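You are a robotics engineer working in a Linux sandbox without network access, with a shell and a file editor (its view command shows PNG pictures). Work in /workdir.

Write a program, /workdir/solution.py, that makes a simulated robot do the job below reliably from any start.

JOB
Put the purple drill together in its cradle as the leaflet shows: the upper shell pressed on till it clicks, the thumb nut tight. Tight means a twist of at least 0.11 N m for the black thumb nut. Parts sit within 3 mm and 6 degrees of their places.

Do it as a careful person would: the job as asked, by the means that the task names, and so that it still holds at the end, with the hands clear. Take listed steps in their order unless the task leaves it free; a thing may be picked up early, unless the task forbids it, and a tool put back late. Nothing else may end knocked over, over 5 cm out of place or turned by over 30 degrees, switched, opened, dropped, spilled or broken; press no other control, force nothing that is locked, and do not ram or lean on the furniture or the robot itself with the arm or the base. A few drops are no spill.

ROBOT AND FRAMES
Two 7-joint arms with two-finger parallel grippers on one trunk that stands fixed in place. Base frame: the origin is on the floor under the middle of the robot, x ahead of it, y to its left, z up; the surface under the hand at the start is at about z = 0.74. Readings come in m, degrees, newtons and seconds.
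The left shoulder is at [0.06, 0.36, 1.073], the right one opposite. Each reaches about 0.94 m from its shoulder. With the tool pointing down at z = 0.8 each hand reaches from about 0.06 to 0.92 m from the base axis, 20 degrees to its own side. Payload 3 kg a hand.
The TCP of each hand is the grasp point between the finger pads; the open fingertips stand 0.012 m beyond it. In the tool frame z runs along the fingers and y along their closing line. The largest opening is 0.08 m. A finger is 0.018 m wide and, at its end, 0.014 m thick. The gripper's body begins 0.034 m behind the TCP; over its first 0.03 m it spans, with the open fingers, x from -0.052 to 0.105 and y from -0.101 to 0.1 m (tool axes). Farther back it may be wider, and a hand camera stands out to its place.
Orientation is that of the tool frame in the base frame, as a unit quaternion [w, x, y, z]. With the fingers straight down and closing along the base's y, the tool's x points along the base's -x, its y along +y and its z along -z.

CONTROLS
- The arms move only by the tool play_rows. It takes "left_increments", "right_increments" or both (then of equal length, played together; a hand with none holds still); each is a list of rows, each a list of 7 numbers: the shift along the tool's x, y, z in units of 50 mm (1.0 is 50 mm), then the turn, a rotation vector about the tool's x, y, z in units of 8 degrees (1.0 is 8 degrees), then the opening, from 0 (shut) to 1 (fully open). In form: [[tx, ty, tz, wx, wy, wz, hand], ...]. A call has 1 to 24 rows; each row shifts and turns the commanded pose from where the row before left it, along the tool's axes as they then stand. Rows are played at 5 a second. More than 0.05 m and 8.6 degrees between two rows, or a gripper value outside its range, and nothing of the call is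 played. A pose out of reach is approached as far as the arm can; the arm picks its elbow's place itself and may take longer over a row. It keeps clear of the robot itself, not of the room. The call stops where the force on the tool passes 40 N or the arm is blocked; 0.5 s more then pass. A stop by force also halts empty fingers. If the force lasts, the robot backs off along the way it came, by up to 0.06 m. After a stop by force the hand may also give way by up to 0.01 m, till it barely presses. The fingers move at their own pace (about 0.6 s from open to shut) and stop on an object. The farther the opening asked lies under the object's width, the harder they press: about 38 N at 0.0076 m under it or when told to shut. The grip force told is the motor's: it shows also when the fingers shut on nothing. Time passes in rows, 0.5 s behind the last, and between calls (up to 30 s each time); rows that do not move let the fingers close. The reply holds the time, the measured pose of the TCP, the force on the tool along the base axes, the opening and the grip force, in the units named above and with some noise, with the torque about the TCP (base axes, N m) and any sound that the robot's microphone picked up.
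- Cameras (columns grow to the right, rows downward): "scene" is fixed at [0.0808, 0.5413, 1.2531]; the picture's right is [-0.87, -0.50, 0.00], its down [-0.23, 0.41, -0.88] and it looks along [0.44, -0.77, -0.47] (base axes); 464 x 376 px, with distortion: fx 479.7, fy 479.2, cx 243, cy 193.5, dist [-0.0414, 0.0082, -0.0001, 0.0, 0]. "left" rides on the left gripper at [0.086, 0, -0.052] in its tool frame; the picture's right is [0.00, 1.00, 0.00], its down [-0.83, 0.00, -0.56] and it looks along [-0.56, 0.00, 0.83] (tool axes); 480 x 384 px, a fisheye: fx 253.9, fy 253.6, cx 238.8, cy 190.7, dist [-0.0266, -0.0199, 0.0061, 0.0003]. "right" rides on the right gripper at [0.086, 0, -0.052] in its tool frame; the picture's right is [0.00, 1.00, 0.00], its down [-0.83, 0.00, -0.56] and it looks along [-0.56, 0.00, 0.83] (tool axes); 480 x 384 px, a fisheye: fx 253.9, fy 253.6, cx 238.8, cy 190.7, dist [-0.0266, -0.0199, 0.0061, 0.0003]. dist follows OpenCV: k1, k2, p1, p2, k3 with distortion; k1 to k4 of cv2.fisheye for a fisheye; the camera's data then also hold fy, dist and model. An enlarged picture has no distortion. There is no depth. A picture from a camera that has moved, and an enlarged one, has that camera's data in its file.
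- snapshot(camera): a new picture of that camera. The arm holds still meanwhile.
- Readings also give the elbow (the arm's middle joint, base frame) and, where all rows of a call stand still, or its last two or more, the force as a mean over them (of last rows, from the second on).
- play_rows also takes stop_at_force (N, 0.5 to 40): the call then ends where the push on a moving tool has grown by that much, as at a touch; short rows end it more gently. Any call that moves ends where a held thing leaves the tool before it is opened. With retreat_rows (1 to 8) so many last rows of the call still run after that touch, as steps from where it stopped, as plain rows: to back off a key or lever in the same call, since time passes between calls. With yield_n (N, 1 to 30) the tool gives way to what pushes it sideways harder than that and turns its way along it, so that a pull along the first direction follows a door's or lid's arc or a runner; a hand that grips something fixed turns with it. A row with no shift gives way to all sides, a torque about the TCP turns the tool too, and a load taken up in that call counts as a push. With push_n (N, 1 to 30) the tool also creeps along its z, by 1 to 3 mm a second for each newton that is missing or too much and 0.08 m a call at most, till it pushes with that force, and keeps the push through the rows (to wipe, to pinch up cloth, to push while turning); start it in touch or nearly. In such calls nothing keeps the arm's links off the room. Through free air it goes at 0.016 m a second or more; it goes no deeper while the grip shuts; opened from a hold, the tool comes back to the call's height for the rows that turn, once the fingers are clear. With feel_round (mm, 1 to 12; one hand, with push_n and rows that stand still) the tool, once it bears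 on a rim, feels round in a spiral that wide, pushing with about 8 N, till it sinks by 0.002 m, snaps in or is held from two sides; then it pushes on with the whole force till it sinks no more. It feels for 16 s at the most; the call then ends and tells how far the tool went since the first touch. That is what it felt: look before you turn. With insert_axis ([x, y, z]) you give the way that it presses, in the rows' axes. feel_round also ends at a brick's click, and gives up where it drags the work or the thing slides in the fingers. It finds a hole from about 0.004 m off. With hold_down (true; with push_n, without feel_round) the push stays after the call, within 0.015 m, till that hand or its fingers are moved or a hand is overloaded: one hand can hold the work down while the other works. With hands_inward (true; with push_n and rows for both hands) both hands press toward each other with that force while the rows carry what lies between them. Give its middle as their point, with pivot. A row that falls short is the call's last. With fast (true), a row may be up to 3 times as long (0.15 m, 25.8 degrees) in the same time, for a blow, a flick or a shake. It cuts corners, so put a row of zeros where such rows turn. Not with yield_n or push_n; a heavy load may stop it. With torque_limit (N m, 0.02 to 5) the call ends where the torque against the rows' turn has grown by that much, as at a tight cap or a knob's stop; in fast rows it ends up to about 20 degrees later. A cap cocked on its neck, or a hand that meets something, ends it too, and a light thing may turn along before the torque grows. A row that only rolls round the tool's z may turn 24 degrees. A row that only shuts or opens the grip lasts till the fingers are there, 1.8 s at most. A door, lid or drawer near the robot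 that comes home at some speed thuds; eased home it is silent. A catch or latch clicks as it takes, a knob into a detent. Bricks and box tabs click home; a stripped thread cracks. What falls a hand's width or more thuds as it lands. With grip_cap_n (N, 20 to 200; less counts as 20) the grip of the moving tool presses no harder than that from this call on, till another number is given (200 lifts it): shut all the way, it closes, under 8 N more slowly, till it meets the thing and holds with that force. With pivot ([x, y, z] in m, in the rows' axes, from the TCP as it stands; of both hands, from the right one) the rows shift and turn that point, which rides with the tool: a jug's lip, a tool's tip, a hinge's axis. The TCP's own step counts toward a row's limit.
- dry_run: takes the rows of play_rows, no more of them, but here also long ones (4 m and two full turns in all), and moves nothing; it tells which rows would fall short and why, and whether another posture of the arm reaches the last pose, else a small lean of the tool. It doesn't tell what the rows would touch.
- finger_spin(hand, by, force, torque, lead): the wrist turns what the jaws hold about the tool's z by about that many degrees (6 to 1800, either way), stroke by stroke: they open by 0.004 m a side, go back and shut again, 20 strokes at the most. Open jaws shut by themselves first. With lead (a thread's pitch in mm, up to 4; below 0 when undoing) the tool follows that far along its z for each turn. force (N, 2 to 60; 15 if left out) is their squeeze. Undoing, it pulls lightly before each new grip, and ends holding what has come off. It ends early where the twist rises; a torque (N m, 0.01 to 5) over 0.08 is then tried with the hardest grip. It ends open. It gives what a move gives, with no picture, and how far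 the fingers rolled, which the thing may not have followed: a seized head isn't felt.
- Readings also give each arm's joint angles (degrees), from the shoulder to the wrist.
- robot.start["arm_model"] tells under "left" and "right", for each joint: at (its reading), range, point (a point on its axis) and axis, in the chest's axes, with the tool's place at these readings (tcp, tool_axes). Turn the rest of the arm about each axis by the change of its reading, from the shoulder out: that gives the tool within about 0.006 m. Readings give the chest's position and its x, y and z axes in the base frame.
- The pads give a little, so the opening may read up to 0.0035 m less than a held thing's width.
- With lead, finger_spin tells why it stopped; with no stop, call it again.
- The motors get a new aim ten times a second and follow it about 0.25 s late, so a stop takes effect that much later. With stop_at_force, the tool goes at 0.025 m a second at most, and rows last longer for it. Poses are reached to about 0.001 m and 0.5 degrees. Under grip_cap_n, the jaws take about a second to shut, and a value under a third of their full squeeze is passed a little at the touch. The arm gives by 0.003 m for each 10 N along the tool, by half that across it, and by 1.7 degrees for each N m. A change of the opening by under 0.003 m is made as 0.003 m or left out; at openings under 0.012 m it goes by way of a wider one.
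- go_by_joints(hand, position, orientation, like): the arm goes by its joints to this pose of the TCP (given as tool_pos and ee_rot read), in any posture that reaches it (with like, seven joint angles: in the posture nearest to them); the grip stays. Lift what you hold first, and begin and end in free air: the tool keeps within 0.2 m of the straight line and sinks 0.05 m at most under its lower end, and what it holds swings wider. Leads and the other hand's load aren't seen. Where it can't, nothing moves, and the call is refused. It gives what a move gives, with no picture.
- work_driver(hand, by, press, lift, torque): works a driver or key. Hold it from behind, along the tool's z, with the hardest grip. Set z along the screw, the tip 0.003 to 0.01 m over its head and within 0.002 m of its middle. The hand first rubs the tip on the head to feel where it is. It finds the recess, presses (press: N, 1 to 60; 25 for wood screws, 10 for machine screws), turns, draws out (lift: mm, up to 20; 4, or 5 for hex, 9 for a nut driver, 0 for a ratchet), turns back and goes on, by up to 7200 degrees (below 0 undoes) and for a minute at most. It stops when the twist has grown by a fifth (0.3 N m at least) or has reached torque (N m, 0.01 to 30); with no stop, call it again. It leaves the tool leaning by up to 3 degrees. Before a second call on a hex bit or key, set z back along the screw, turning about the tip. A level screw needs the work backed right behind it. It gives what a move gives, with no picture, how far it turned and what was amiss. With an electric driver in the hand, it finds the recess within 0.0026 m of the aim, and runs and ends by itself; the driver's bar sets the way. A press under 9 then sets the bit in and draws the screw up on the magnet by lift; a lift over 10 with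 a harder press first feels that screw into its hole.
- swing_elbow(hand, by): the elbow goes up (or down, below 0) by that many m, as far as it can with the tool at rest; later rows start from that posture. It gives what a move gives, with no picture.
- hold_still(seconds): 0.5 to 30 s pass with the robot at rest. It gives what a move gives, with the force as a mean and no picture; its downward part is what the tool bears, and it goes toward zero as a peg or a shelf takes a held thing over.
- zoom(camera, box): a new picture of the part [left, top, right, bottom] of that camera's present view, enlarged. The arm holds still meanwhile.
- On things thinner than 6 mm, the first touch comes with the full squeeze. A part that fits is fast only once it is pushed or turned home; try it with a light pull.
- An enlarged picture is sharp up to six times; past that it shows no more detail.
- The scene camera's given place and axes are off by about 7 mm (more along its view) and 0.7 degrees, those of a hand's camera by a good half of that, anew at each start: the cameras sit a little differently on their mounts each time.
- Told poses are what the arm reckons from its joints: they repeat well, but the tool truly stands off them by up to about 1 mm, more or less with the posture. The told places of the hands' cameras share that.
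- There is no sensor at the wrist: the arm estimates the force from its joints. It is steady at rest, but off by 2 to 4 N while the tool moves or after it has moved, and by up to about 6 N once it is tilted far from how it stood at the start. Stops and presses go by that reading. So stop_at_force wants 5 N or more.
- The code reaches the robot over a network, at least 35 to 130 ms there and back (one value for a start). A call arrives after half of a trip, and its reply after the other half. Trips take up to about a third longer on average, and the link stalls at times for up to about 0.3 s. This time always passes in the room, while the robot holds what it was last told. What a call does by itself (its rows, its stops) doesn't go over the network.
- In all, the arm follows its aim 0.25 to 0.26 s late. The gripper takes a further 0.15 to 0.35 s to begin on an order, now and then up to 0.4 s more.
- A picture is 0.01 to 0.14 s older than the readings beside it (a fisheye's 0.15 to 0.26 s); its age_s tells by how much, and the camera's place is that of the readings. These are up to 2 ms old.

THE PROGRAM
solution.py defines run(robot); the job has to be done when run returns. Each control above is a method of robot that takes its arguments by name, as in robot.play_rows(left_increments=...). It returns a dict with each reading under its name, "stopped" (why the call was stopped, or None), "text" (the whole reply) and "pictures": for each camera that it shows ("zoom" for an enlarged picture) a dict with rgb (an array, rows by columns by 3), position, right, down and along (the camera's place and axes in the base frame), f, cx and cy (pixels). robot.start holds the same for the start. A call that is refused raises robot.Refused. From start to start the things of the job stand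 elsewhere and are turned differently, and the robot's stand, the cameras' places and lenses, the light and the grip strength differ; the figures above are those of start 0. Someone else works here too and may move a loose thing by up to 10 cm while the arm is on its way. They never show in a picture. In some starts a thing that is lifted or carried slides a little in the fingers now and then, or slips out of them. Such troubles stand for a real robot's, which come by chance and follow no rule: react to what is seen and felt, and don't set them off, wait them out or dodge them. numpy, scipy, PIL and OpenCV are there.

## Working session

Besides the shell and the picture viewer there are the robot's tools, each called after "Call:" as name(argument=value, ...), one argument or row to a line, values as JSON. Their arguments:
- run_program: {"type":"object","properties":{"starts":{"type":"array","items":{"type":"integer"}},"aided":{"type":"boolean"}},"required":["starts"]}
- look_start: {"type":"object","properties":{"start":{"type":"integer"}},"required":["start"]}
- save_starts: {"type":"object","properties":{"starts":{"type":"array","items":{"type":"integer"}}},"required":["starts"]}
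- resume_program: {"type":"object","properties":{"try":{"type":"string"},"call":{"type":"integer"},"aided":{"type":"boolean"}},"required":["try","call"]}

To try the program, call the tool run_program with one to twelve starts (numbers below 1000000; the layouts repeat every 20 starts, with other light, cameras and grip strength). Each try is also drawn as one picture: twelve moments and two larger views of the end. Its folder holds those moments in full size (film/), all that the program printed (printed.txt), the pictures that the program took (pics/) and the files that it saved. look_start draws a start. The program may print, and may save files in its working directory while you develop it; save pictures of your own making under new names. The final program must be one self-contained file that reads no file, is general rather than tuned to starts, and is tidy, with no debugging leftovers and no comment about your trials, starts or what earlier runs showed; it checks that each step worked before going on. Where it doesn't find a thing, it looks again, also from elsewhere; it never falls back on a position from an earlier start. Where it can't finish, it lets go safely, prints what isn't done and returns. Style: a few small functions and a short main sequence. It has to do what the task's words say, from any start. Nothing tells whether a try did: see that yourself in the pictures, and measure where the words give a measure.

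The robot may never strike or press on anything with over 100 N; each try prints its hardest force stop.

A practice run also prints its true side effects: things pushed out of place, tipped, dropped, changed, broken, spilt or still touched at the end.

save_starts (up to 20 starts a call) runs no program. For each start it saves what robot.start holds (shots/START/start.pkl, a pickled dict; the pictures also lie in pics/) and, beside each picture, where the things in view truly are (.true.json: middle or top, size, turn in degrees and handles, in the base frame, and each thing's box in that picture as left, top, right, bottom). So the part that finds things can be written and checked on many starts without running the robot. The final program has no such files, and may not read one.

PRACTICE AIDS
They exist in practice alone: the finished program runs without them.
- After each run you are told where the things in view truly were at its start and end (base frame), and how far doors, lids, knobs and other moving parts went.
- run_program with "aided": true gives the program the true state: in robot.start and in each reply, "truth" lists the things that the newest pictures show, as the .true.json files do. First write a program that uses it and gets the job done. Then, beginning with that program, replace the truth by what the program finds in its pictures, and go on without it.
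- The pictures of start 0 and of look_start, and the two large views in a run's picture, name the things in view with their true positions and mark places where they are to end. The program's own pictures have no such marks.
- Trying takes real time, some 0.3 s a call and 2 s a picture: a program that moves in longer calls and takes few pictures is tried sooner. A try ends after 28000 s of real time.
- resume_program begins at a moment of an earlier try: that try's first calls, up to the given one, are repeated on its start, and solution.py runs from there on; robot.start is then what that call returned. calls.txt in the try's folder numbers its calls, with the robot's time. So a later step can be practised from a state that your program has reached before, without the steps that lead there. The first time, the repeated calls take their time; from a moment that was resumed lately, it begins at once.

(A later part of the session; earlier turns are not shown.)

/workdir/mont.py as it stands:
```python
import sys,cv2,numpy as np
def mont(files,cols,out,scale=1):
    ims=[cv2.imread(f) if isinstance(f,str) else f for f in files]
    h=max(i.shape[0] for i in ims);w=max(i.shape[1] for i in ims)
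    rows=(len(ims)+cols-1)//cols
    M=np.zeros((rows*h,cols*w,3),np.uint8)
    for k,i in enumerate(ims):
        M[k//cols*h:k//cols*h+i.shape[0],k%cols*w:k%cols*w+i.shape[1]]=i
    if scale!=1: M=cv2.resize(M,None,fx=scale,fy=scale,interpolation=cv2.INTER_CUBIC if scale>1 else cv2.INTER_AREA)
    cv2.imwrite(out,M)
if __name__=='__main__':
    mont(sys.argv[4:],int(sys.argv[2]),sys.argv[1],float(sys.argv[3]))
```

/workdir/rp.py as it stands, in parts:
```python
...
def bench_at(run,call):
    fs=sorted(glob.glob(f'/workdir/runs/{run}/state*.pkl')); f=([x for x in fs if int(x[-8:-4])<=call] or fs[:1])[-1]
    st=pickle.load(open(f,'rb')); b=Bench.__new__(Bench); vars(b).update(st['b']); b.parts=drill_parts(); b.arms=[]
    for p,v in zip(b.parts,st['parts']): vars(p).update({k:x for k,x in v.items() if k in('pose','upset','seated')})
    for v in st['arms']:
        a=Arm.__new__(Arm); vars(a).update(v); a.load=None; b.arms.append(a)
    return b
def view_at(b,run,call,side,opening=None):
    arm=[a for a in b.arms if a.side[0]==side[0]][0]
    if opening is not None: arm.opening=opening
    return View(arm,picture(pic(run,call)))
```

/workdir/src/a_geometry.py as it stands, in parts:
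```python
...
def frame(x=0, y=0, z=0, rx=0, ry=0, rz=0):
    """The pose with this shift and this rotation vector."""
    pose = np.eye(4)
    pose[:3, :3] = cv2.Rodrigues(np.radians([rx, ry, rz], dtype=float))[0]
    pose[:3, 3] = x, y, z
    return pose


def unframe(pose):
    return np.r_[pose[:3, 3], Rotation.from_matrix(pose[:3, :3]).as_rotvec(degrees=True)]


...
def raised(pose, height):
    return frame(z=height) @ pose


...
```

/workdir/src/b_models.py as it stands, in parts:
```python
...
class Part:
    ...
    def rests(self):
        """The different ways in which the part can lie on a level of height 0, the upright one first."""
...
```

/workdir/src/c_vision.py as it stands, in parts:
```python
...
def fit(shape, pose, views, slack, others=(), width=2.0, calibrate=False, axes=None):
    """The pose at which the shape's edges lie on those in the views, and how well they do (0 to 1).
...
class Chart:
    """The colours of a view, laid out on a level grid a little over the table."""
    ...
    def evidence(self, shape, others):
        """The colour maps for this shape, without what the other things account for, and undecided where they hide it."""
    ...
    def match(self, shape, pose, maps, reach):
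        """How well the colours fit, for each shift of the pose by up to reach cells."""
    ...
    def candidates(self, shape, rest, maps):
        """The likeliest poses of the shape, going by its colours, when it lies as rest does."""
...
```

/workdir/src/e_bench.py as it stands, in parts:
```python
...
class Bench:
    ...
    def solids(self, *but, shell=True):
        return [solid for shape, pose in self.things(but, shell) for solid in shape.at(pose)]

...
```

```bash
cd /workdir && cat lg2 lg3 sm pic.py rp.py t6.py; ls runs | tail -20; grep -n "" runs/029_start24/log.txt | sed -n 20,110p | cut -c1-220
```

```text
#!/bin/bash
# lg2 RUN_start from to : compact log
awk -v a=$2 -v b=$3 '{ if (match($0,/#[0-9]+/)) n=substr($0,RSTART+1,RLENGTH-1)+0; if (n>=a && n<=b) print }' runs/$1/log.txt | grep -v "settle\|search\|let_go\|locate\|STOP: None\| find \|fit[0-9]* .* moved\|held vs\| same \| recover\|\] place\|\] take\|\] set_down\|\] put_in" | sed 's/^ *//; s/  */ /g; s/\[ /[/g; s/-0\. /0 /g; s/ 0\. / 0 /g' | uniq | cut -c1-${4:-190}
#!/bin/bash
awk -v a=$2 -v b=$3 '{ if (match($0,/#[0-9]+/)) n=substr($0,RSTART+1,RLENGTH-1)+0; if (n>=a && n<=b) print }' runs/$1/log.txt | grep -v "settle\|search\|let_go\|locate\|STOP: None\| find \| recover\|\] take\|\] set_down\|\] put_in\|CHECKP" | sed 's/^ *//; s/  */ /g; s/\[ /[/g; s/-0\. /0 /g; s/ 0\. / 0 /g; s/play_rows {.stop_at_force.: \([0-9]*\)} STOP.*F \[/touch\1 F [/; /hold[0-9]/s/ \[0\.[0-9., ]*\] op/ op/; /sight[0-9]/s/\] \[\(0\.[0-9]*\)[0-9., ]*\]/] \1/' | uniq | cut -c1-${4:-150}
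#!/usr/bin/env python
import sys,glob,re
for d in sorted(glob.glob(f'/workdir/runs/{sys.argv[1]}*'),key=lambda d:int(d.split('start')[1])):
    try: L=open(d+'/log.txt').read().split('\n')
    except OSError: print(d,'no log'); continue
    out=[]; n=0
    for l in L:
        s=l.strip(); m=re.match(r'#(\d+)',s)
        if m: n=m.group(1)
        if s.startswith('!!'):
            t=f'#{n} '+re.sub(r'!! Mishap |stopped in row \d+ \(\w+ hand\): |; the commanded.*','',s)[:90]
            if not out or out[-1]!=t: out.append(t)
        elif s.startswith(('LOST','FLIP','Traceback','END','NOTE','not here')) or 'Error' in s: out.append(s[:120])
        elif s.startswith('FOUND'): out.append(re.sub(r'\[.*?\] ','',s,count=1)[:110])
        elif ' SLID ' in s: out.append(s.split(' [0.')[0].split(' op ')[0] if False else re.sub(r' \[[0-9., ]*\] op.*','',s))
        elif 'NOTSIT' in s: out.append(s[:110])
        elif s.startswith('plan') and (int(s.split()[3].replace('inf','999'))>60 or ' push ' in s): out.append(f'#{n} '+s.split('goal')[0])
        elif re.search(r"stop_at_force': (7|9|11)} STOP: the force",s): out.append(f'#{n} touch')
    print('==',d.split('/')[-1],' | '.join(out))
import glob,sys
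def pic(run,call):
    "file of the zoom picture taken at this call of a run folder"
    d=glob.glob(f'/workdir/runs/{run}')[0]
    calls=[int(l.split()[0]) for l in open(d+'/calls.txt') if l.split()[-1]=='zoom']
    files=sorted(glob.glob(d+'/pics/*_zoom.png'),key=lambda f:int(f.split('/')[-1].split('_')[0]))
    k=max(i for i,c in enumerate(calls) if c<=call)
    return files[k]
if __name__=='__main__':
    from mont import mont
    fs=[pic(sys.argv[1],int(c)) for c in sys.argv[2:]]; print(fs); mont(fs,min(3,len(fs)),'/workdir/tmp/m.png',1)
"offline replay helpers"
from dev import *
import __main__, glob, json
from pic import pic
class _R: pass
def bench_at(run,call):
    fs=sorted(glob.glob(f'/workdir/runs/{run}/state*.pkl')); f=([x for x in fs if int(x[-8:-4])<=call] or fs[:1])[-1]
    st=pickle.load(open(f,'rb')); b=Bench.__new__(Bench); vars(b).update(st['b']); b.parts=drill_parts(); b.arms=[]
    for p,v in zip(b.parts,st['parts']): vars(p).update({k:x for k,x in v.items() if k in('pose','upset','seated')})
    for v in st['arms']:
        a=Arm.__new__(Arm); vars(a).update(v); a.load=None; b.arms.append(a)
    return b
def view_at(b,run,call,side,opening=None):
    arm=[a for a in b.arms if a.side[0]==side[0]][0]
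    if opening is not None: arm.opening=opening
    return View(arm,picture(pic(run,call)))
from dev import *
import sys
KEY=['drill gearbox','drill motor','trigger switch','direction slider','speed control board','work light','contact block','upper drill shell','bit holder','black thumb nut']
CL=pickle.load(open('tmp/clutter.pkl','rb'))
class Rb: pass
def bench_of(s):
    r=Rb(); r.start=pickle.load(open(f'shots/{s}/start.pkl','rb')); b=Bench(r); V,T=survey(s)
    b.shell=T['lower drill shell']; b.stand=T['direction slider']; b.clutter=CL[s]
    for a in b.arms: a.shell=b.shell
    for p,k in zip(b.parts,KEY): p.pose=T[k]
    return b
def desc(p,m):
    z=(m.pose@p.grip)[:3,:3].T@[0,0,-1]
    o=f'{p.arm.side[0].upper()}{p.cost:.0f}'+(f' p{-np.degrees(np.arcsin(z[0])):.0f}' if abs(z[0])>.01 else '')+(f' r{np.degrees(np.arcsin(z[1])):.0f}' if abs(z[1])>.01 else '')
    if p.action=='push': return o+f' PUSH{(p.goal-m.pose)[:2,3].round()}'
    return o+(f' l{p.lift}' if p.lift else '')+(f' s{(p.opening-p.width)/2:.1f}' if p.opening-p.width<7.9 else '')
def simulate(b,o):
    t0=time.time(); ok=True
    for part in b.parts:
        o+='|'
        try:
            for k in range(8):
                aside=in_the_way(b); m=aside or part
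                p=choose(b,m,aside is None); d=desc(p,m); m.pose=p.goal
                if p.cost>25 or p.action!='seat': o+=m.name.split()[-1][:3]+' '+d
                if p.action=='seat': break
                o+=' >> '
            else: o+='LOOP'; ok=False
        except Mishap: o+=m.name+' NONE'; ok=False
        part.pose=b.shell@frame(*part.seat); part.seated=True
    print(o,f'{time.time()-t0:.0f}s',flush=True); return ok
if __name__=='__main__':
  for s in map(int,sys.argv[1:]): simulate(bench_of(s),f'{s:2d}')
027_start18
027_start19
027_start5
028_start11
028_start12
028_start14
028_start18
028_start19
028_start3
029_start20
029_start22
029_start23
029_start24
029_start26
029_start27
029_start30
029_start32
029_start36
029_start39
030_start39
20:spot contact block [ 452.7 -119.3  750.5    0.     0.  -118.8] err [-0.9  0.3 -0.5] yaw 0.2 tilt 0
21:#119 search LIGHT [(0.75, array([647.6, -94.2, 135. ])), (0.75, array([647.6, -94.2, 135. ])), (0.75, array([647.6, -94.2, 135. ]))]
22:spot work light [647.6 -94.2 749.5  -0.   -0.  135. ] err [-0.9  0.3 -0.5] yaw -0.0 tilt 0
23:#119 search NUT [(0.57, array([ 683.8, -305.4,   80. ])), (0.57, array([ 683.8, -305.4,    8. ])), (0.57, array([ 683.8, -305.4, -136. ]))]
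24:spot thumb nut [ 683.8 -305.4  748.5   -0.    -0.    80. ] err [-1.2  0.6 -0.5] yaw -46.0 tilt 0
25:CHECKPOINT 119
26:#119 [368s] place gearbox
27:  #119 [383s] locate gearbox
28:    #125 search GEARBOX [(0.48, array([ 828.9, -200.4,   86.8])), (0.48, array([ 828.9, -200.4,   86.8]))]
29:    spot gearbox [ 828.9 -200.4  761.6   -0.     0.    86.8] err [-1.1 -0.4 -0.4] yaw -0.2 tilt 0
30:  plan right cost 11 pitch 0 roll 6 w 43 open 55 lift 0 set down goal [ 500.  -360.   761.7    0.     0.     0. ]
31:  #125 [424s] take gearbox
32:    #130 sight2 [ 0.2 -0.  -0.3 -0.  -0.  -0.1] [0.56, 0.27, 0.56, 0.57, 0.57, 0.25, 0.21] err [-1.1 -0.2 -0.7] yaw -0.3 tilt 0
33:    #131 settle [ 0.3 -0.4  0.2 -0.1  0.1 -0.1]
34:    #132 play_rows {'stop_at_force': 9} STOP: None F [0.8, -0.1, 1.0] pos [0.8287, -0.1956, 0.7674] op 0.055 []
35:    #133 settle [ 0.1 -0.   0.3 -0.1  0.1 -0.1]
36:    #135 fit3 GEARBOX moved [-0.  -0.   0.   0.1 -0.  -0. ] merit 0.55
37:    #138 fit4 GEARBOX moved [0.  0.8 0.1 0.  0.  0.2] merit 0.53
38:    #138 fit5 GEARBOX moved [-0.  -0.   0.1  0.1 -0.1 -0. ] merit 0.54
39:    held vs plan [0.1 0.2 0.2 0.1 0.2 0.2] opening 43.2 err [ -0.8  -0.2 -45.6] yaw -0.1 tilt 0
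40:  #139 [447s] set_down gearbox
41:    #141 play_rows {} STOP: the held thing left the tool; the commanded pose is now the measured o F [-1.7, 0.9, -1.8] pos [0.6713, -0.2754, 0.8267] op 0.0104 []
42:    !! Mishap the right arm was stopped: stopped in row 7 (right hand): the held thing left the tool; the commanded pose is now the measured one
43:  !! Mishap the right arm was stopped: stopped in row 7 (right hand): the held thing left the tool; the commanded pose is now the measured one
44:#141 [450s] recover
45:#145 [452s] place gearbox
46:  #145 [452s] locate gearbox
47:    #145 [452s] find gearbox
48:      #150 search GEARBOX [(0.49, array([ 760.9, -278.2,   57.1])), (0.47, array([ 760.9, -278.2,   73.4])), (0.25, array([ 753. , -278.7,   73.8]))]
49:      #163 search GEARBOX [(0.49, array([ 760.9, -278.5,   73.4]))]
50:      #163 search GEARBOX [(0.52, array([ 760.9, -278.5,   56.9]))]
51:      #163 recognise6 [ 761.  -278.6  761.1   76.    56.8   57. ] [0.64]
52:      FOUND gearbox [ 761.  -278.6  761.7   76.3   56.9   56.9] tilt 90 upset True err [-1.  -0.6 -0.3] yaw 0.5 tilt 90
53:  plan right cost 2 pitch 0 roll 68 w 42 open 54 lift 0 set down goal [ 460.  -300.   770.4  125.7   72.6   25. ]
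54:  #163 [512s] take gearbox
55:    #168 sight7 [-0.1 -0.   0.1 -0.  -0.3  0. ] [0.56, 0.56, 0.3, 0.56, 0.26, 0.27, 0.2] err [-0.9 -0.8 -0.4] yaw 0.2 tilt 90
56:    #169 settle [-0.2 -0.  -0.8  0.   0.1 -0. ]
57:    #170 play_rows {'stop_at_force': 9} STOP: None F [0.3, 0.6, 1.3] pos [0.758, -0.2778, 0.7701] op 0.054 []
58:    #171 settle [-0.1 -0.2 -0.3  0.   0.1 -0. ]
59:    #173 fit8 GEARBOX moved [ 0.  -0.  -0.1 -0.3  0.  -0. ] merit 0.54
60:    #176 fit9 GEARBOX moved [ 0.5 -0.1 -0.2 -0.1  0.1  0.1] merit 0.50
61:    #176 fit10 GEARBOX moved [ 0.  -0.1  0.  -0.  -0.  -0.1] merit 0.51
62:    held vs plan [ 0.7 -0.2 -0.1 -0.2  0.1 -0.3] opening 43.4 err [ -0.1  -0.1 -44.4] yaw 0.3 tilt 90
63:  #177 [532s] set_down gearbox
64:    #182 hold11 same [ 0.  -0.1 -0.  -0.3 -0.  -0.1] gearbox shift 0.09 [0.48, 0.47, 0.41, 0.31, 0.31, 0.29, 0.47] op 43.4 ratio 0.94
65:    #183 play_rows {'stop_at_force': 8} STOP: None F [-2.0, 0.5, -2.8] pos [0.4645, -0.3024, 0.7787] op 0.0434 []
66:    #183 [543s] let_go
67:  #186 [546s] locate gearbox
68:    #186 [546s] find gearbox
69:      #191 search GEARBOX [(0.5, array([ 468. , -304.5,   65.8])), (0.49, array([ 468. , -304.5,   51.5])), (0.2, array([ 470.7, -303.8,   63.5]))]
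70:      #205 search GEARBOX [(0.43, array([ 467.7, -305.1,   66.1]))]
71:      #205 search GEARBOX [(0.42, array([ 467.8, -305.1,   51.1]))]
72:      #205 recognise12 [ 467.9 -305.1  761.3   -0.1   -0.1   66. ] [0.61]
73:      FOUND gearbox [ 467.9 -305.1  761.7   -0.    -0.    66. ] tilt 0 upset False err [-1.1 -0.1 -0.3] yaw 0.0 tilt 180
74:  #205 [585s] locate gearbox
75:    #211 search GEARBOX [(0.4, array([ 468.3, -305. ,   65.9])), (0.4, array([ 468.3, -305. ,   65.9]))]
76:    spot gearbox [ 468.3 -305.   761.6   -0.     0.    65.9] err [-0.7  0.  -0.4] yaw -0.1 tilt 180
77:  plan right cost 37 pitch -6 roll -6 w 38 open 50 lift 3 seat goal [789.6 -30.6 778.5   0.   -0.  -90. ]
78:  #217 fit13 LOWER_SHELL moved [ 0.1  0.   0.2  0.  -0.  -0. ] merit 0.84
79:  #217 [613s] put_in gearbox
80:    #217 [613s] take gearbox
81:      #222 sight14 [-0.1  0.2  0.   0.   0.  -0.1] [0.63, 0.64, 0.63, 0.63, 0.27, 0.25, 0.63] err [-0.9  0.  -0.4] yaw -0.1 tilt 180
82:      #224 settle [ 0.  -0.4  0.7 -0.1  0.3 -0.1]
83:      #225 play_rows {'stop_at_force': 9} STOP: None F [-1.0, -1.2, 1.1] pos [0.4812, -0.2764, 0.7673] op 0.0504 []
84:      #226 settle [ 0.4  0.2  0.2 -0.1  0.3 -0.1]
85:      #228 fit15 GEARBOX moved [ 0.   0.1  0.1  0.1  0.1 -0. ] merit 0.60
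86:      #231 fit16 GEARBOX moved [-0.5 -0.5  0.  -0.   0.   0.3] merit 0.58
87:      #231 fit17 GEARBOX moved [-0. -0.  0. -0.  0.  0.] merit 0.58
88:      held vs plan [ 0.4 -0.1  0.3  0.2  0.3  0.3] opening 38.3 err [ -1.7  -0.6 -44.3] yaw 0.1 tilt 179
89:    !! Mishap the gearbox slipped out of the fingers
90:  !! Mishap the gearbox slipped out of the fingers
91:#238 [649s] recover
92:  #240 play_rows {} STOP: the held thing left the tool; the commanded pose is now the measured o F [-0.7, 0.5, -0.6] pos [0.7925, -0.0588, 0.8672] op 0.0064 []
93:  #240 [654s] set_down gearbox
94:    !! Mishap the gearbox slipped out of the fingers
95:  !! Mishap the gearbox slipped out of the fingers
96:#246 [662s] recover
97:#250 [665s] place gearbox
98:  #250 [665s] locate gearbox
99:    #250 [665s] find gearbox
100:      #255 search GEARBOX []
101:      #267 search GEARBOX []
102:      #267 search GEARBOX []
103:      #267 recognise18 None []
104:      not here gearbox [ 579.6 -379.5  761.7    0.     0.     0. ] tilt 0 upset True err [-214.4 -304.5  -16.3] yaw 85.0 tilt 133
105:      #307 search GEARBOX [(0.24, array([795. , -75.7, -88.4])), (0.23, array([794.8, -75.5, -68.1]))]
106:      #321 search GEARBOX []
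107:      #321 search GEARBOX []
108:      #321 recognise19 None []
109:      not here gearbox [ 579.6 -379.5  761.7    0.     0.     0. ] tilt 0 upset True err [-214.4 -304.5  -16.3] yaw 85.0 tilt 133
110:      #361 search GEARBOX [(0.25, array([792.7, -76.9, -66.1])), (0.25, array([793.1, -71.4, -66. ])), (0.25, array([793. , -71.4, -85.6]))]
```

```bash
cd /workdir && python pic.py 029_start24 312 316 321; cat dev.py | head -40; cat t28.py
```

```text
['/workdir/runs/029_start24/pics/352_zoom.png', '/workdir/runs/029_start24/pics/352_zoom.png', '/workdir/runs/029_start24/pics/361_zoom.png']
import glob,pickle,cv2,numpy as np,time
from mont import mont
for f in sorted(glob.glob('/workdir/src/[a-e]_*.py')): exec(compile(open(f).read(),f,'exec'))
class FakeArm:
    blinds=Arm.blinds
    def __init__(s,side='right'):
        s.side=side; s.height_error=0; s.camera_error=np.eye(4); s.opening=80; s.mat=None
        M=np.eye(4); a=np.array([-.562,0,.827]); a/=norm(a); r=np.array([0,1.,0]); M[:3,:3]=np.array([r,np.cross(a,r),a]).T; M[:3,3]=86.3,0,-52; s.mount=M
NAMES={'drill gearbox':(GEARBOX,(0,0,22)),'drill motor':(MOTOR,(0,0,18)),'trigger switch':(TRIGGER,(-14,0,12)),'direction slider':(SLIDER_IN_STAND,(0,0,29)),'speed control board':(BOARD,(0,0,11)),'work light':(LIGHT,(-5,0,10)),'contact block':(CONTACTS,(0,7.5,11)),'upper drill shell':(UPPER_SHELL,(0,0,0)),'bit holder':(HOLDER,(0,0,6)),'black thumb nut':(NUT,(0,0,9)),'lower drill shell':(LOWER_SHELL,(0,0,38)),'slider stand':(STAND,(0,0,29))}
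def tpose(t):
    sh,o=NAMES[t['name']]
    return frame(1000*t['centre'][0],1000*t['centre'][1],740,rz=t['yaw'])@frame(*o)
def overlay(view,items,scale=1):
    im=np.clip(view.image,0,255).astype(np.uint8)[:,:,::-1].copy()
    if scale!=1: im=cv2.resize(im,None,fx=scale,fy=scale,interpolation=cv2.INTER_CUBIC)
    for sh,p in items:
        P,_=sh.edges_from(moved(inv(p),view.pose[:3,3]))
        for u in (view.pixels(moved(p,P))+.5)*scale-.5:
            u=np.round(u).astype(int)
            if (u>=0).all() and u[0]<im.shape[1] and u[1]<im.shape[0]: im[u[1],u[0]]=(255,255,0)
    return im
def survey(s,D=[]):
    if not D: D.append(pickle.load(open('/workdir/tmp/survey.pkl','rb')))
    out,T=D[0][s]; A={k:FakeArm(k) for k in('left','right')}
    if s==13: T['lower drill shell']=dict(name='lower drill shell',centre=[.621,-.103,.79],yaw=-90)
    return [View(A[k],p) for k,p,xy in out],{k:tpose(t) for k,t in T.items() if k in NAMES}
import json
def picture(f):
    j=json.load(open(f[:-4]+'.json')); j=j.get('camera',j) if isinstance(j.get('camera'),dict) else j
    p=dict(j); p['rgb']=cv2.imread(f)[:,:,::-1]
    if 'f' not in p: p['f']=p['fx']
    return p
def drop(f):
    d=pickle.load(open(f,'rb')); a=FakeArm(d['side']); a.camera_error=d['err']; a.mount=d['mount']; V=[]
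    for x in d['views']:
        v=View.__new__(View); vars(v).update(x); v.image=v.image.astype(np.float32); v.arm=a; v.fingers=a.blinds(v.tool); V.append(v)
    return d,V
from rp import *
from t27 import OFF
E={}
for i in (0,1): E.update(pickle.load(open(f'tmp/cands{i}.pkl','rb')))
PP={p.name:p for p in drill_parts()}
def good(e,c):
    part=PP[e['part']]; ok=False
    for s in part.likenesses():
        p=c['pose']@s
        ok|=norm(moved(p,np.array(OFF.get(part.name,(0,0,0)),float))-e['centre'])<3.2 and abs(tilt_of(p)-e['tilt'])<7
    return ok
def d(c): return f"m{c['merit']:.2f} n{sum(c['n'])} col{np.mean(c['col']):.2f} gap{c['gap']:.1f} t{tilt_of(c['pose']):.0f}" if c else '-'
for e in E.values():
    for c in e['c']: c['good']=good(e,c)
def table(score,show=True):
    nb=0; lo=[];hi=[]
    for k in sorted(E):
        e=E[k]; g=max([c for c in e['c'] if c['good']],key=score,default=None); b=max([c for c in e['c'] if not c['good']],key=score,default=None)
        flag=g is None or (b is not None and score(b)>score(g))
        if g: lo.append(g['merit'])
        if flag and (show or g): print(k,e['run'][:3]+e['run'][9:],e['call'],e['part'],e['tilt'],'| G',d(g),'| B',d(b),'d',b and int(norm(b['pose'][:3,3]-e['centre'])))
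    return lo
if __name__=='__main__':
    lo=table(lambda c:np.sqrt(sum(c['n']))*(c['merit']-0.33)-1000*(c['gap']<-2)); print(len(E),np.sort(lo)[:12].round(2).tolist(),np.mean([e['t'] for e in E.values()]))
```

View /workdir/tmp/m.png

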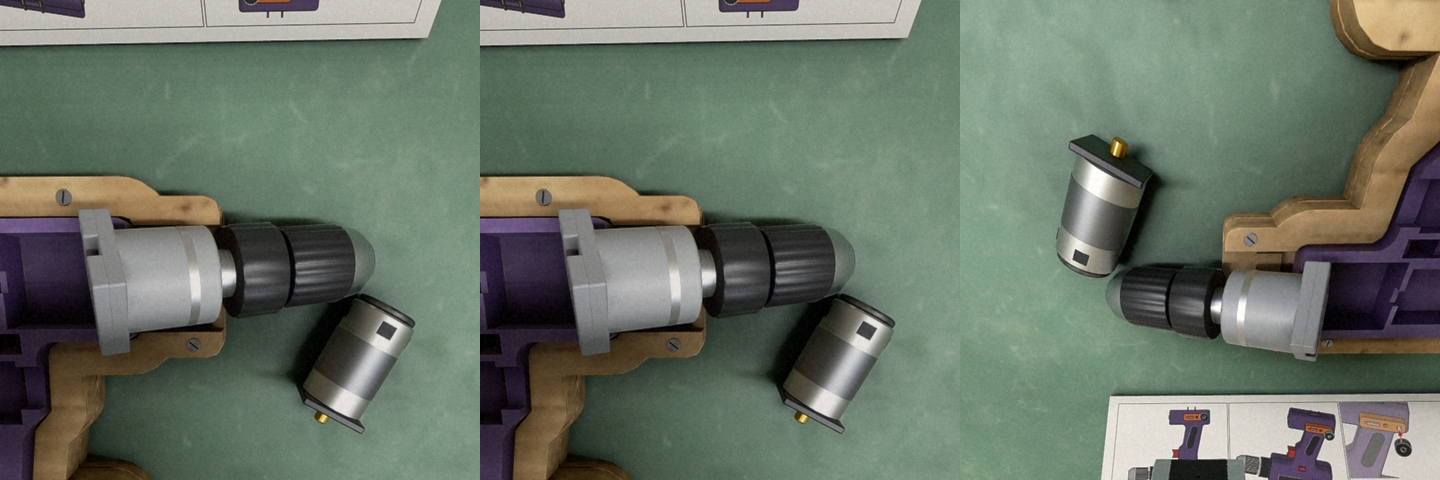

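```bash
cd /workdir && grep zoom runs/029_start24/calls.txt | awk '$1>250 && $1<420' | tr '\n' ';'; cat t27.py; grep -n "GEARBOX\|not here" runs/029_start24/log.txt | sed -n 28,60p | cut -c1-200
```

```text
255 411.2 s zoom;259 419.1 s zoom;263 424.4 s zoom;267 430.3 s zoom;275 444.4 s zoom;279 449.0 s zoom;287 461.2 s zoom;291 466.0 s zoom;295 470.3 s zoom;299 475.0 s zoom;303 479.7 s zoom;307 484.4 s zoom;312 513.8 s zoom;317 519.9 s zoom;321 526.2 s zoom;329 544.0 s zoom;333 548.7 s zoom;341 561.9 s zoom;345 566.9 s zoom;349 571.5 s zoom;353 576.4 s zoom;357 581.1 s zoom;361 585.7 s zoom;366 619.5 s zoom;371 625.7 s zoom;375 632.2 s zoom;385 651.0 s zoom;389 659.7 s zoom;393 665.0 s zoom;397 671.5 s zoom;405 685.8 s zoom;409 690.1 s zoom;417 702.2 s zoom;"candidate fits with features for all recognise events"
from rp import *
import re,sys,t17
OFF={'trigger switch':(14,0,0),'work light':(5,0,0),'contact block':(0,-7.5,0),'upper shell':(0,0,14.5)}
def events():
    E=[]
    for d in sorted(glob.glob('runs/02[45]*')):
        L=open(d+'/log.txt').read().split('\n'); run=d[5:]
        for a,c in zip(L,L[1:]):
            m=re.match(r'\s*#(\d+) recognise(\d+)',a); k=re.match(r'\s*(FOUND|not here) (.*?) \[(.*?)\] tilt.*err \[(.*?)\] yaw (\S+) tilt (\d+)',c)
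            if m and k:
                pose=frame(*map(float,k[3].split())); cen=moved(pose,np.array(OFF.get(k[2],(0,0,0)),float))-np.array(k[4].split(),float)
                E.append(dict(run=run,call=int(m[1]),fit=int(m[2]),part=k[2],centre=cen,tilt=int(k[6]),old=pose))
    return E+[dict(file=f) for f in t17.F]
def load(e):
    if 'file' in e:
        d,V,part,others=t17.setup(e['file']); e.update(part=part.name,centre=1000*np.array(d['truth']['centre']),tilt=d['truth']['tilt'],run='023',call=0)
        return [V[1],V[2],V[4]],part,others,d['table']
    b=bench_at(e['run'],e['call']); part=[p for p in b.parts if p.name==e['part']][0]
    calls=[int(l.split()[0]) for l in open(f"runs/{e['run']}/calls.txt") if l.split()[-1]=='zoom']; calls=[c for c in calls if c<=e['call']][-3:]
    p=picture(pic(e['run'],calls[0])); eye=1000*np.array(p['position']); ray=camera_pose(p)[:3,:3]@[(240-p['cx'])/p['f'],(240-p['cy'])/p['f'],1]
    side=b.nearer_arm(eye+ray*(b.table-eye[2])/ray[2]).side
    return [view_at(b,e['run'],c,side,60) for c in calls],part,b.solids(part),b.table
def cands(V,part,others,table):
    charts=[Chart(v,table) for v in V]; shape=part.shape; out=[]; maps=[c.evidence(shape,others) for c in charts]
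    for ri,rest in enumerate(part.rests()):
        for rank,(_,pose) in enumerate(search(shape,[raised(rest,table+h) for h in (0,37,62)],charts[:1],others,slack=ANY_HEIGHT)[:5]):
            ray=charts[0].eye-pose[:3,3]
            along=[frame(*ray/ray[2]*rise)@pose for rise in sorted(range(-24,25),key=abs)]
            for j,start in enumerate(likeliest(shape,along,V[1],others,2,count=2)):
                p,merit=fit(shape,start,V,(4,4,4,10,10,10),others,width=2.5)
                n=[len(edges_in(v,shape,p,others)[0]) for v in V]
                col=[float(c.match(shape,p,m,1).max()) for c,m in zip(charts,maps)] if sum(n) else [0]*3
                out.append(dict(pose=p,merit=merit,n=n,col=col,rest=ri,rank=rank,j=j,gap=shape.bottom(p)-table))
    return out
if __name__=='__main__':
    E=events(); R={}
    for k in range(int(sys.argv[1]),len(E),2):
        e=E[k]; t0=time.time(); e['c']=cands(*load(e)); e['t']=time.time()-t0; R[k]=e
    pickle.dump(R,open(f'tmp/cands{sys.argv[1]}.pkl','wb'))
111:      #375 search GEARBOX []
112:      #375 search GEARBOX []
114:      not here gearbox [ 579.6 -379.5  761.7    0.     0.     0. ] tilt 0 upset True err [-214.4 -304.5  -16.3] yaw 85.0 tilt 133
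122:      #385 search GEARBOX []
123:      #397 search GEARBOX []
124:      #397 search GEARBOX []
126:      not here gearbox [ 579.6 -379.5  761.7    0.     0.     0. ] tilt 0 upset True err [-214.4 -304.5  -16.3] yaw 85.0 tilt 133
127:      #437 search GEARBOX [(0.24, array([795.1, -74.5, -88.7])), (0.24, array([795. , -74.5, -68.8]))]
128:      #451 search GEARBOX []
129:      #451 search GEARBOX []
131:      not here gearbox [ 579.6 -379.5  761.7    0.     0.     0. ] tilt 0 upset True err [-214.4 -304.5  -16.3] yaw 85.0 tilt 133
132:      #491 search GEARBOX [(0.22, array([793.2, -77.9, -65.8])), (0.21, array([793.1, -78.4, -85.6])), (0.21, array([795.8, -72.5, -66.5]))]
133:      #505 search GEARBOX []
134:      #505 search GEARBOX []
136:      not here gearbox [ 579.6 -379.5  761.7    0.     0.     0. ] tilt 0 upset True err [-214.4 -304.5  -16.3] yaw 85.0 tilt 133
144:      #515 search GEARBOX []
145:      #527 search GEARBOX []
146:      #527 search GEARBOX []
148:      not here gearbox [ 579.6 -379.5  761.7    0.     0.     0. ] tilt 0 upset True err [-214.4 -304.5  -16.3] yaw 85.0 tilt 133
149:      #567 search GEARBOX [(0.24, array([794.8, -76.3, -88.3])), (0.23, array([794.7, -76.1, -68.1]))]
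150:      #581 search GEARBOX []
151:      #581 search GEARBOX []
153:      not here gearbox [ 579.6 -379.5  761.7    0.     0.     0. ] tilt 0 upset True err [-214.4 -304.5  -16.3] yaw 85.0 tilt 133
154:      #621 search GEARBOX [(0.24, array([793.1, -77.3, -66. ])), (0.24, array([793.2, -77.5, -85.8])), (0.23, array([795.3, -71.9, -66. ]))]
155:      #635 search GEARBOX []
156:      #635 search GEARBOX []
158:      not here gearbox [ 579.6 -379.5  761.7    0.     0.     0. ] tilt 0 upset True err [-214.4 -304.5  -16.3] yaw 85.0 tilt 133
166:      #645 search GEARBOX []
167:      #657 search GEARBOX []
168:      #657 search GEARBOX []
170:      not here gearbox [ 579.6 -379.5  761.7    0.     0.     0. ] tilt 0 upset True err [-214.4 -304.5  -16.3] yaw 85.0 tilt 133
171:      #697 search GEARBOX [(0.26, array([795. , -77.6, -88.2])), (0.25, array([794.8, -77.6, -68.3]))]
172:      #711 search GEARBOX []
```

```bash
cd /workdir && cat > t43.py <<'EOF'
from rp import *
from scipy.optimize import minimize
b=bench_at('029_start24',321); part=b.parts[0]; others=b.solids(part)
V=[view_at(b,'029_start24',c,'r',60) for c in (312,317,321)]
charts=[Chart(v,b.table) for v in V]; shape=part.shape; maps=[c.evidence(shape,others) for c in charts]
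def colour(pose): return np.mean([c.match(shape,pose,m,0)[0,0] for c,m in zip(charts,maps)])
t0=time.time()
for rest in part.rests():
  for h in (0,37,62):
    for pose in charts[0].candidates(shape,raised(rest,b.table+h),maps[0]):
        t0=time.time()
        r=minimize(lambda v:-colour(frame(*v[:3])@pose@frame(0,0,0,*v[3:])),np.zeros(6),method='Nelder-Mead',options=dict(initial_simplex=np.r_[[np.zeros(6)],np.diag([6,6,-12,25,20,12])],xatol=1.5,fatol=0.005,maxfev=250))
        p=frame(*r.x[:3])@pose@frame(0,0,0,*r.x[3:]); t1=time.time()
        q,m=fit(shape,p,V,(4,4,4,10,10,10),others,width=2.5)
        print(h,unframe(pose)[:3].round(),round(colour(pose),2),'->',p[:3,3].round(),p[2,:3].round(2),round(-r.fun,2),r.nfev,f'{t1-t0:.1f}s','->',q[:3,3].round(),q[2,:3].round(2),round(m,2),f'{time.time()-t1:.1f}s')
EOF
OMP_NUM_THREADS=1 python t43.py
```

```text
0 [794. -75. 762.] 0.7 -> [794. -75. 768.] [-0.22  0.19  0.96] 0.72 98 0.5s -> [793. -75. 777.] [-0.36  0.17  0.92] 0.52 0.1s
0 [772.   1. 762.] 0.52 -> [787.   2. 747.] [-0.74 -0.63  0.23] 0.59 94 0.4s -> [792.  -3. 746.] [-0.78 -0.6   0.17] 0.14 0.1s
0 [812.  23. 762.] 0.45 -> [779.  -6. 719.] [-0.93  0.12  0.35] 0.68 99 0.4s -> [781.  -7. 716.] [-0.95  0.07  0.32] 0.31 0.1s
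37 [792. -79. 799.] 0.58 -> [794. -76. 768.] [-0.17 -0.49  0.85] 0.71 123 0.6s -> [794. -75. 771.] [-0.29 -0.51  0.81] 0.3 0.1s
37 [776. -11. 799.] 0.47 -> [776.   2. 750.] [-0.64 -0.53 -0.55] 0.58 145 0.7s -> [778.   2. 750.] [-0.65 -0.51 -0.56] 0.15 0.1s
62 [792. -77. 824.] 0.43 -> [794. -75. 770.] [-0.28 -0.86  0.43] 0.72 146 0.8s -> [793. -75. 777.] [-0.36 -0.84  0.41] 0.57 0.1s
0 [794. -75. 762.] 0.7 -> [794. -75. 767.] [-0.22  0.97 -0.1 ] 0.72 97 0.5s -> [793. -75. 774.] [-0.33  0.94 -0.1 ] 0.38 0.1s
0 [772.   1. 762.] 0.52 -> [794.  -4. 710.] [-0.94  0.34  0.04] 0.69 159 0.6s -> [794.  -3. 710.] [-0.94  0.32  0.07] 0.32 0.1s
0 [812.  27. 762.] 0.44 -> [782.  13. 679.] [-0.92  0.07 -0.38] 0.64 142 0.6s -> [782.  13. 679.] [-0.92  0.07 -0.38] 0.0 0.0s
37 [792. -79. 799.] 0.57 -> [794. -76. 770.] [-0.22  0.97  0.06] 0.71 122 0.6s -> [793. -75. 777.] [-0.36  0.93  0.05] 0.58 0.1s
37 [778. -11. 799.] 0.46 -> [791.   9. 714.] [-0.91  0.38 -0.17] 0.63 131 0.6s -> [791.   7. 717.] [-0.91  0.37 -0.18] 0.16 0.1s
62 [792. -77. 824.] 0.43 -> [793. -76. 769.] [-0.24 -0.13  0.96] 0.71 165 0.9s -> [793. -75. 777.] [-0.36 -0.09  0.93] 0.55 0.1s
```

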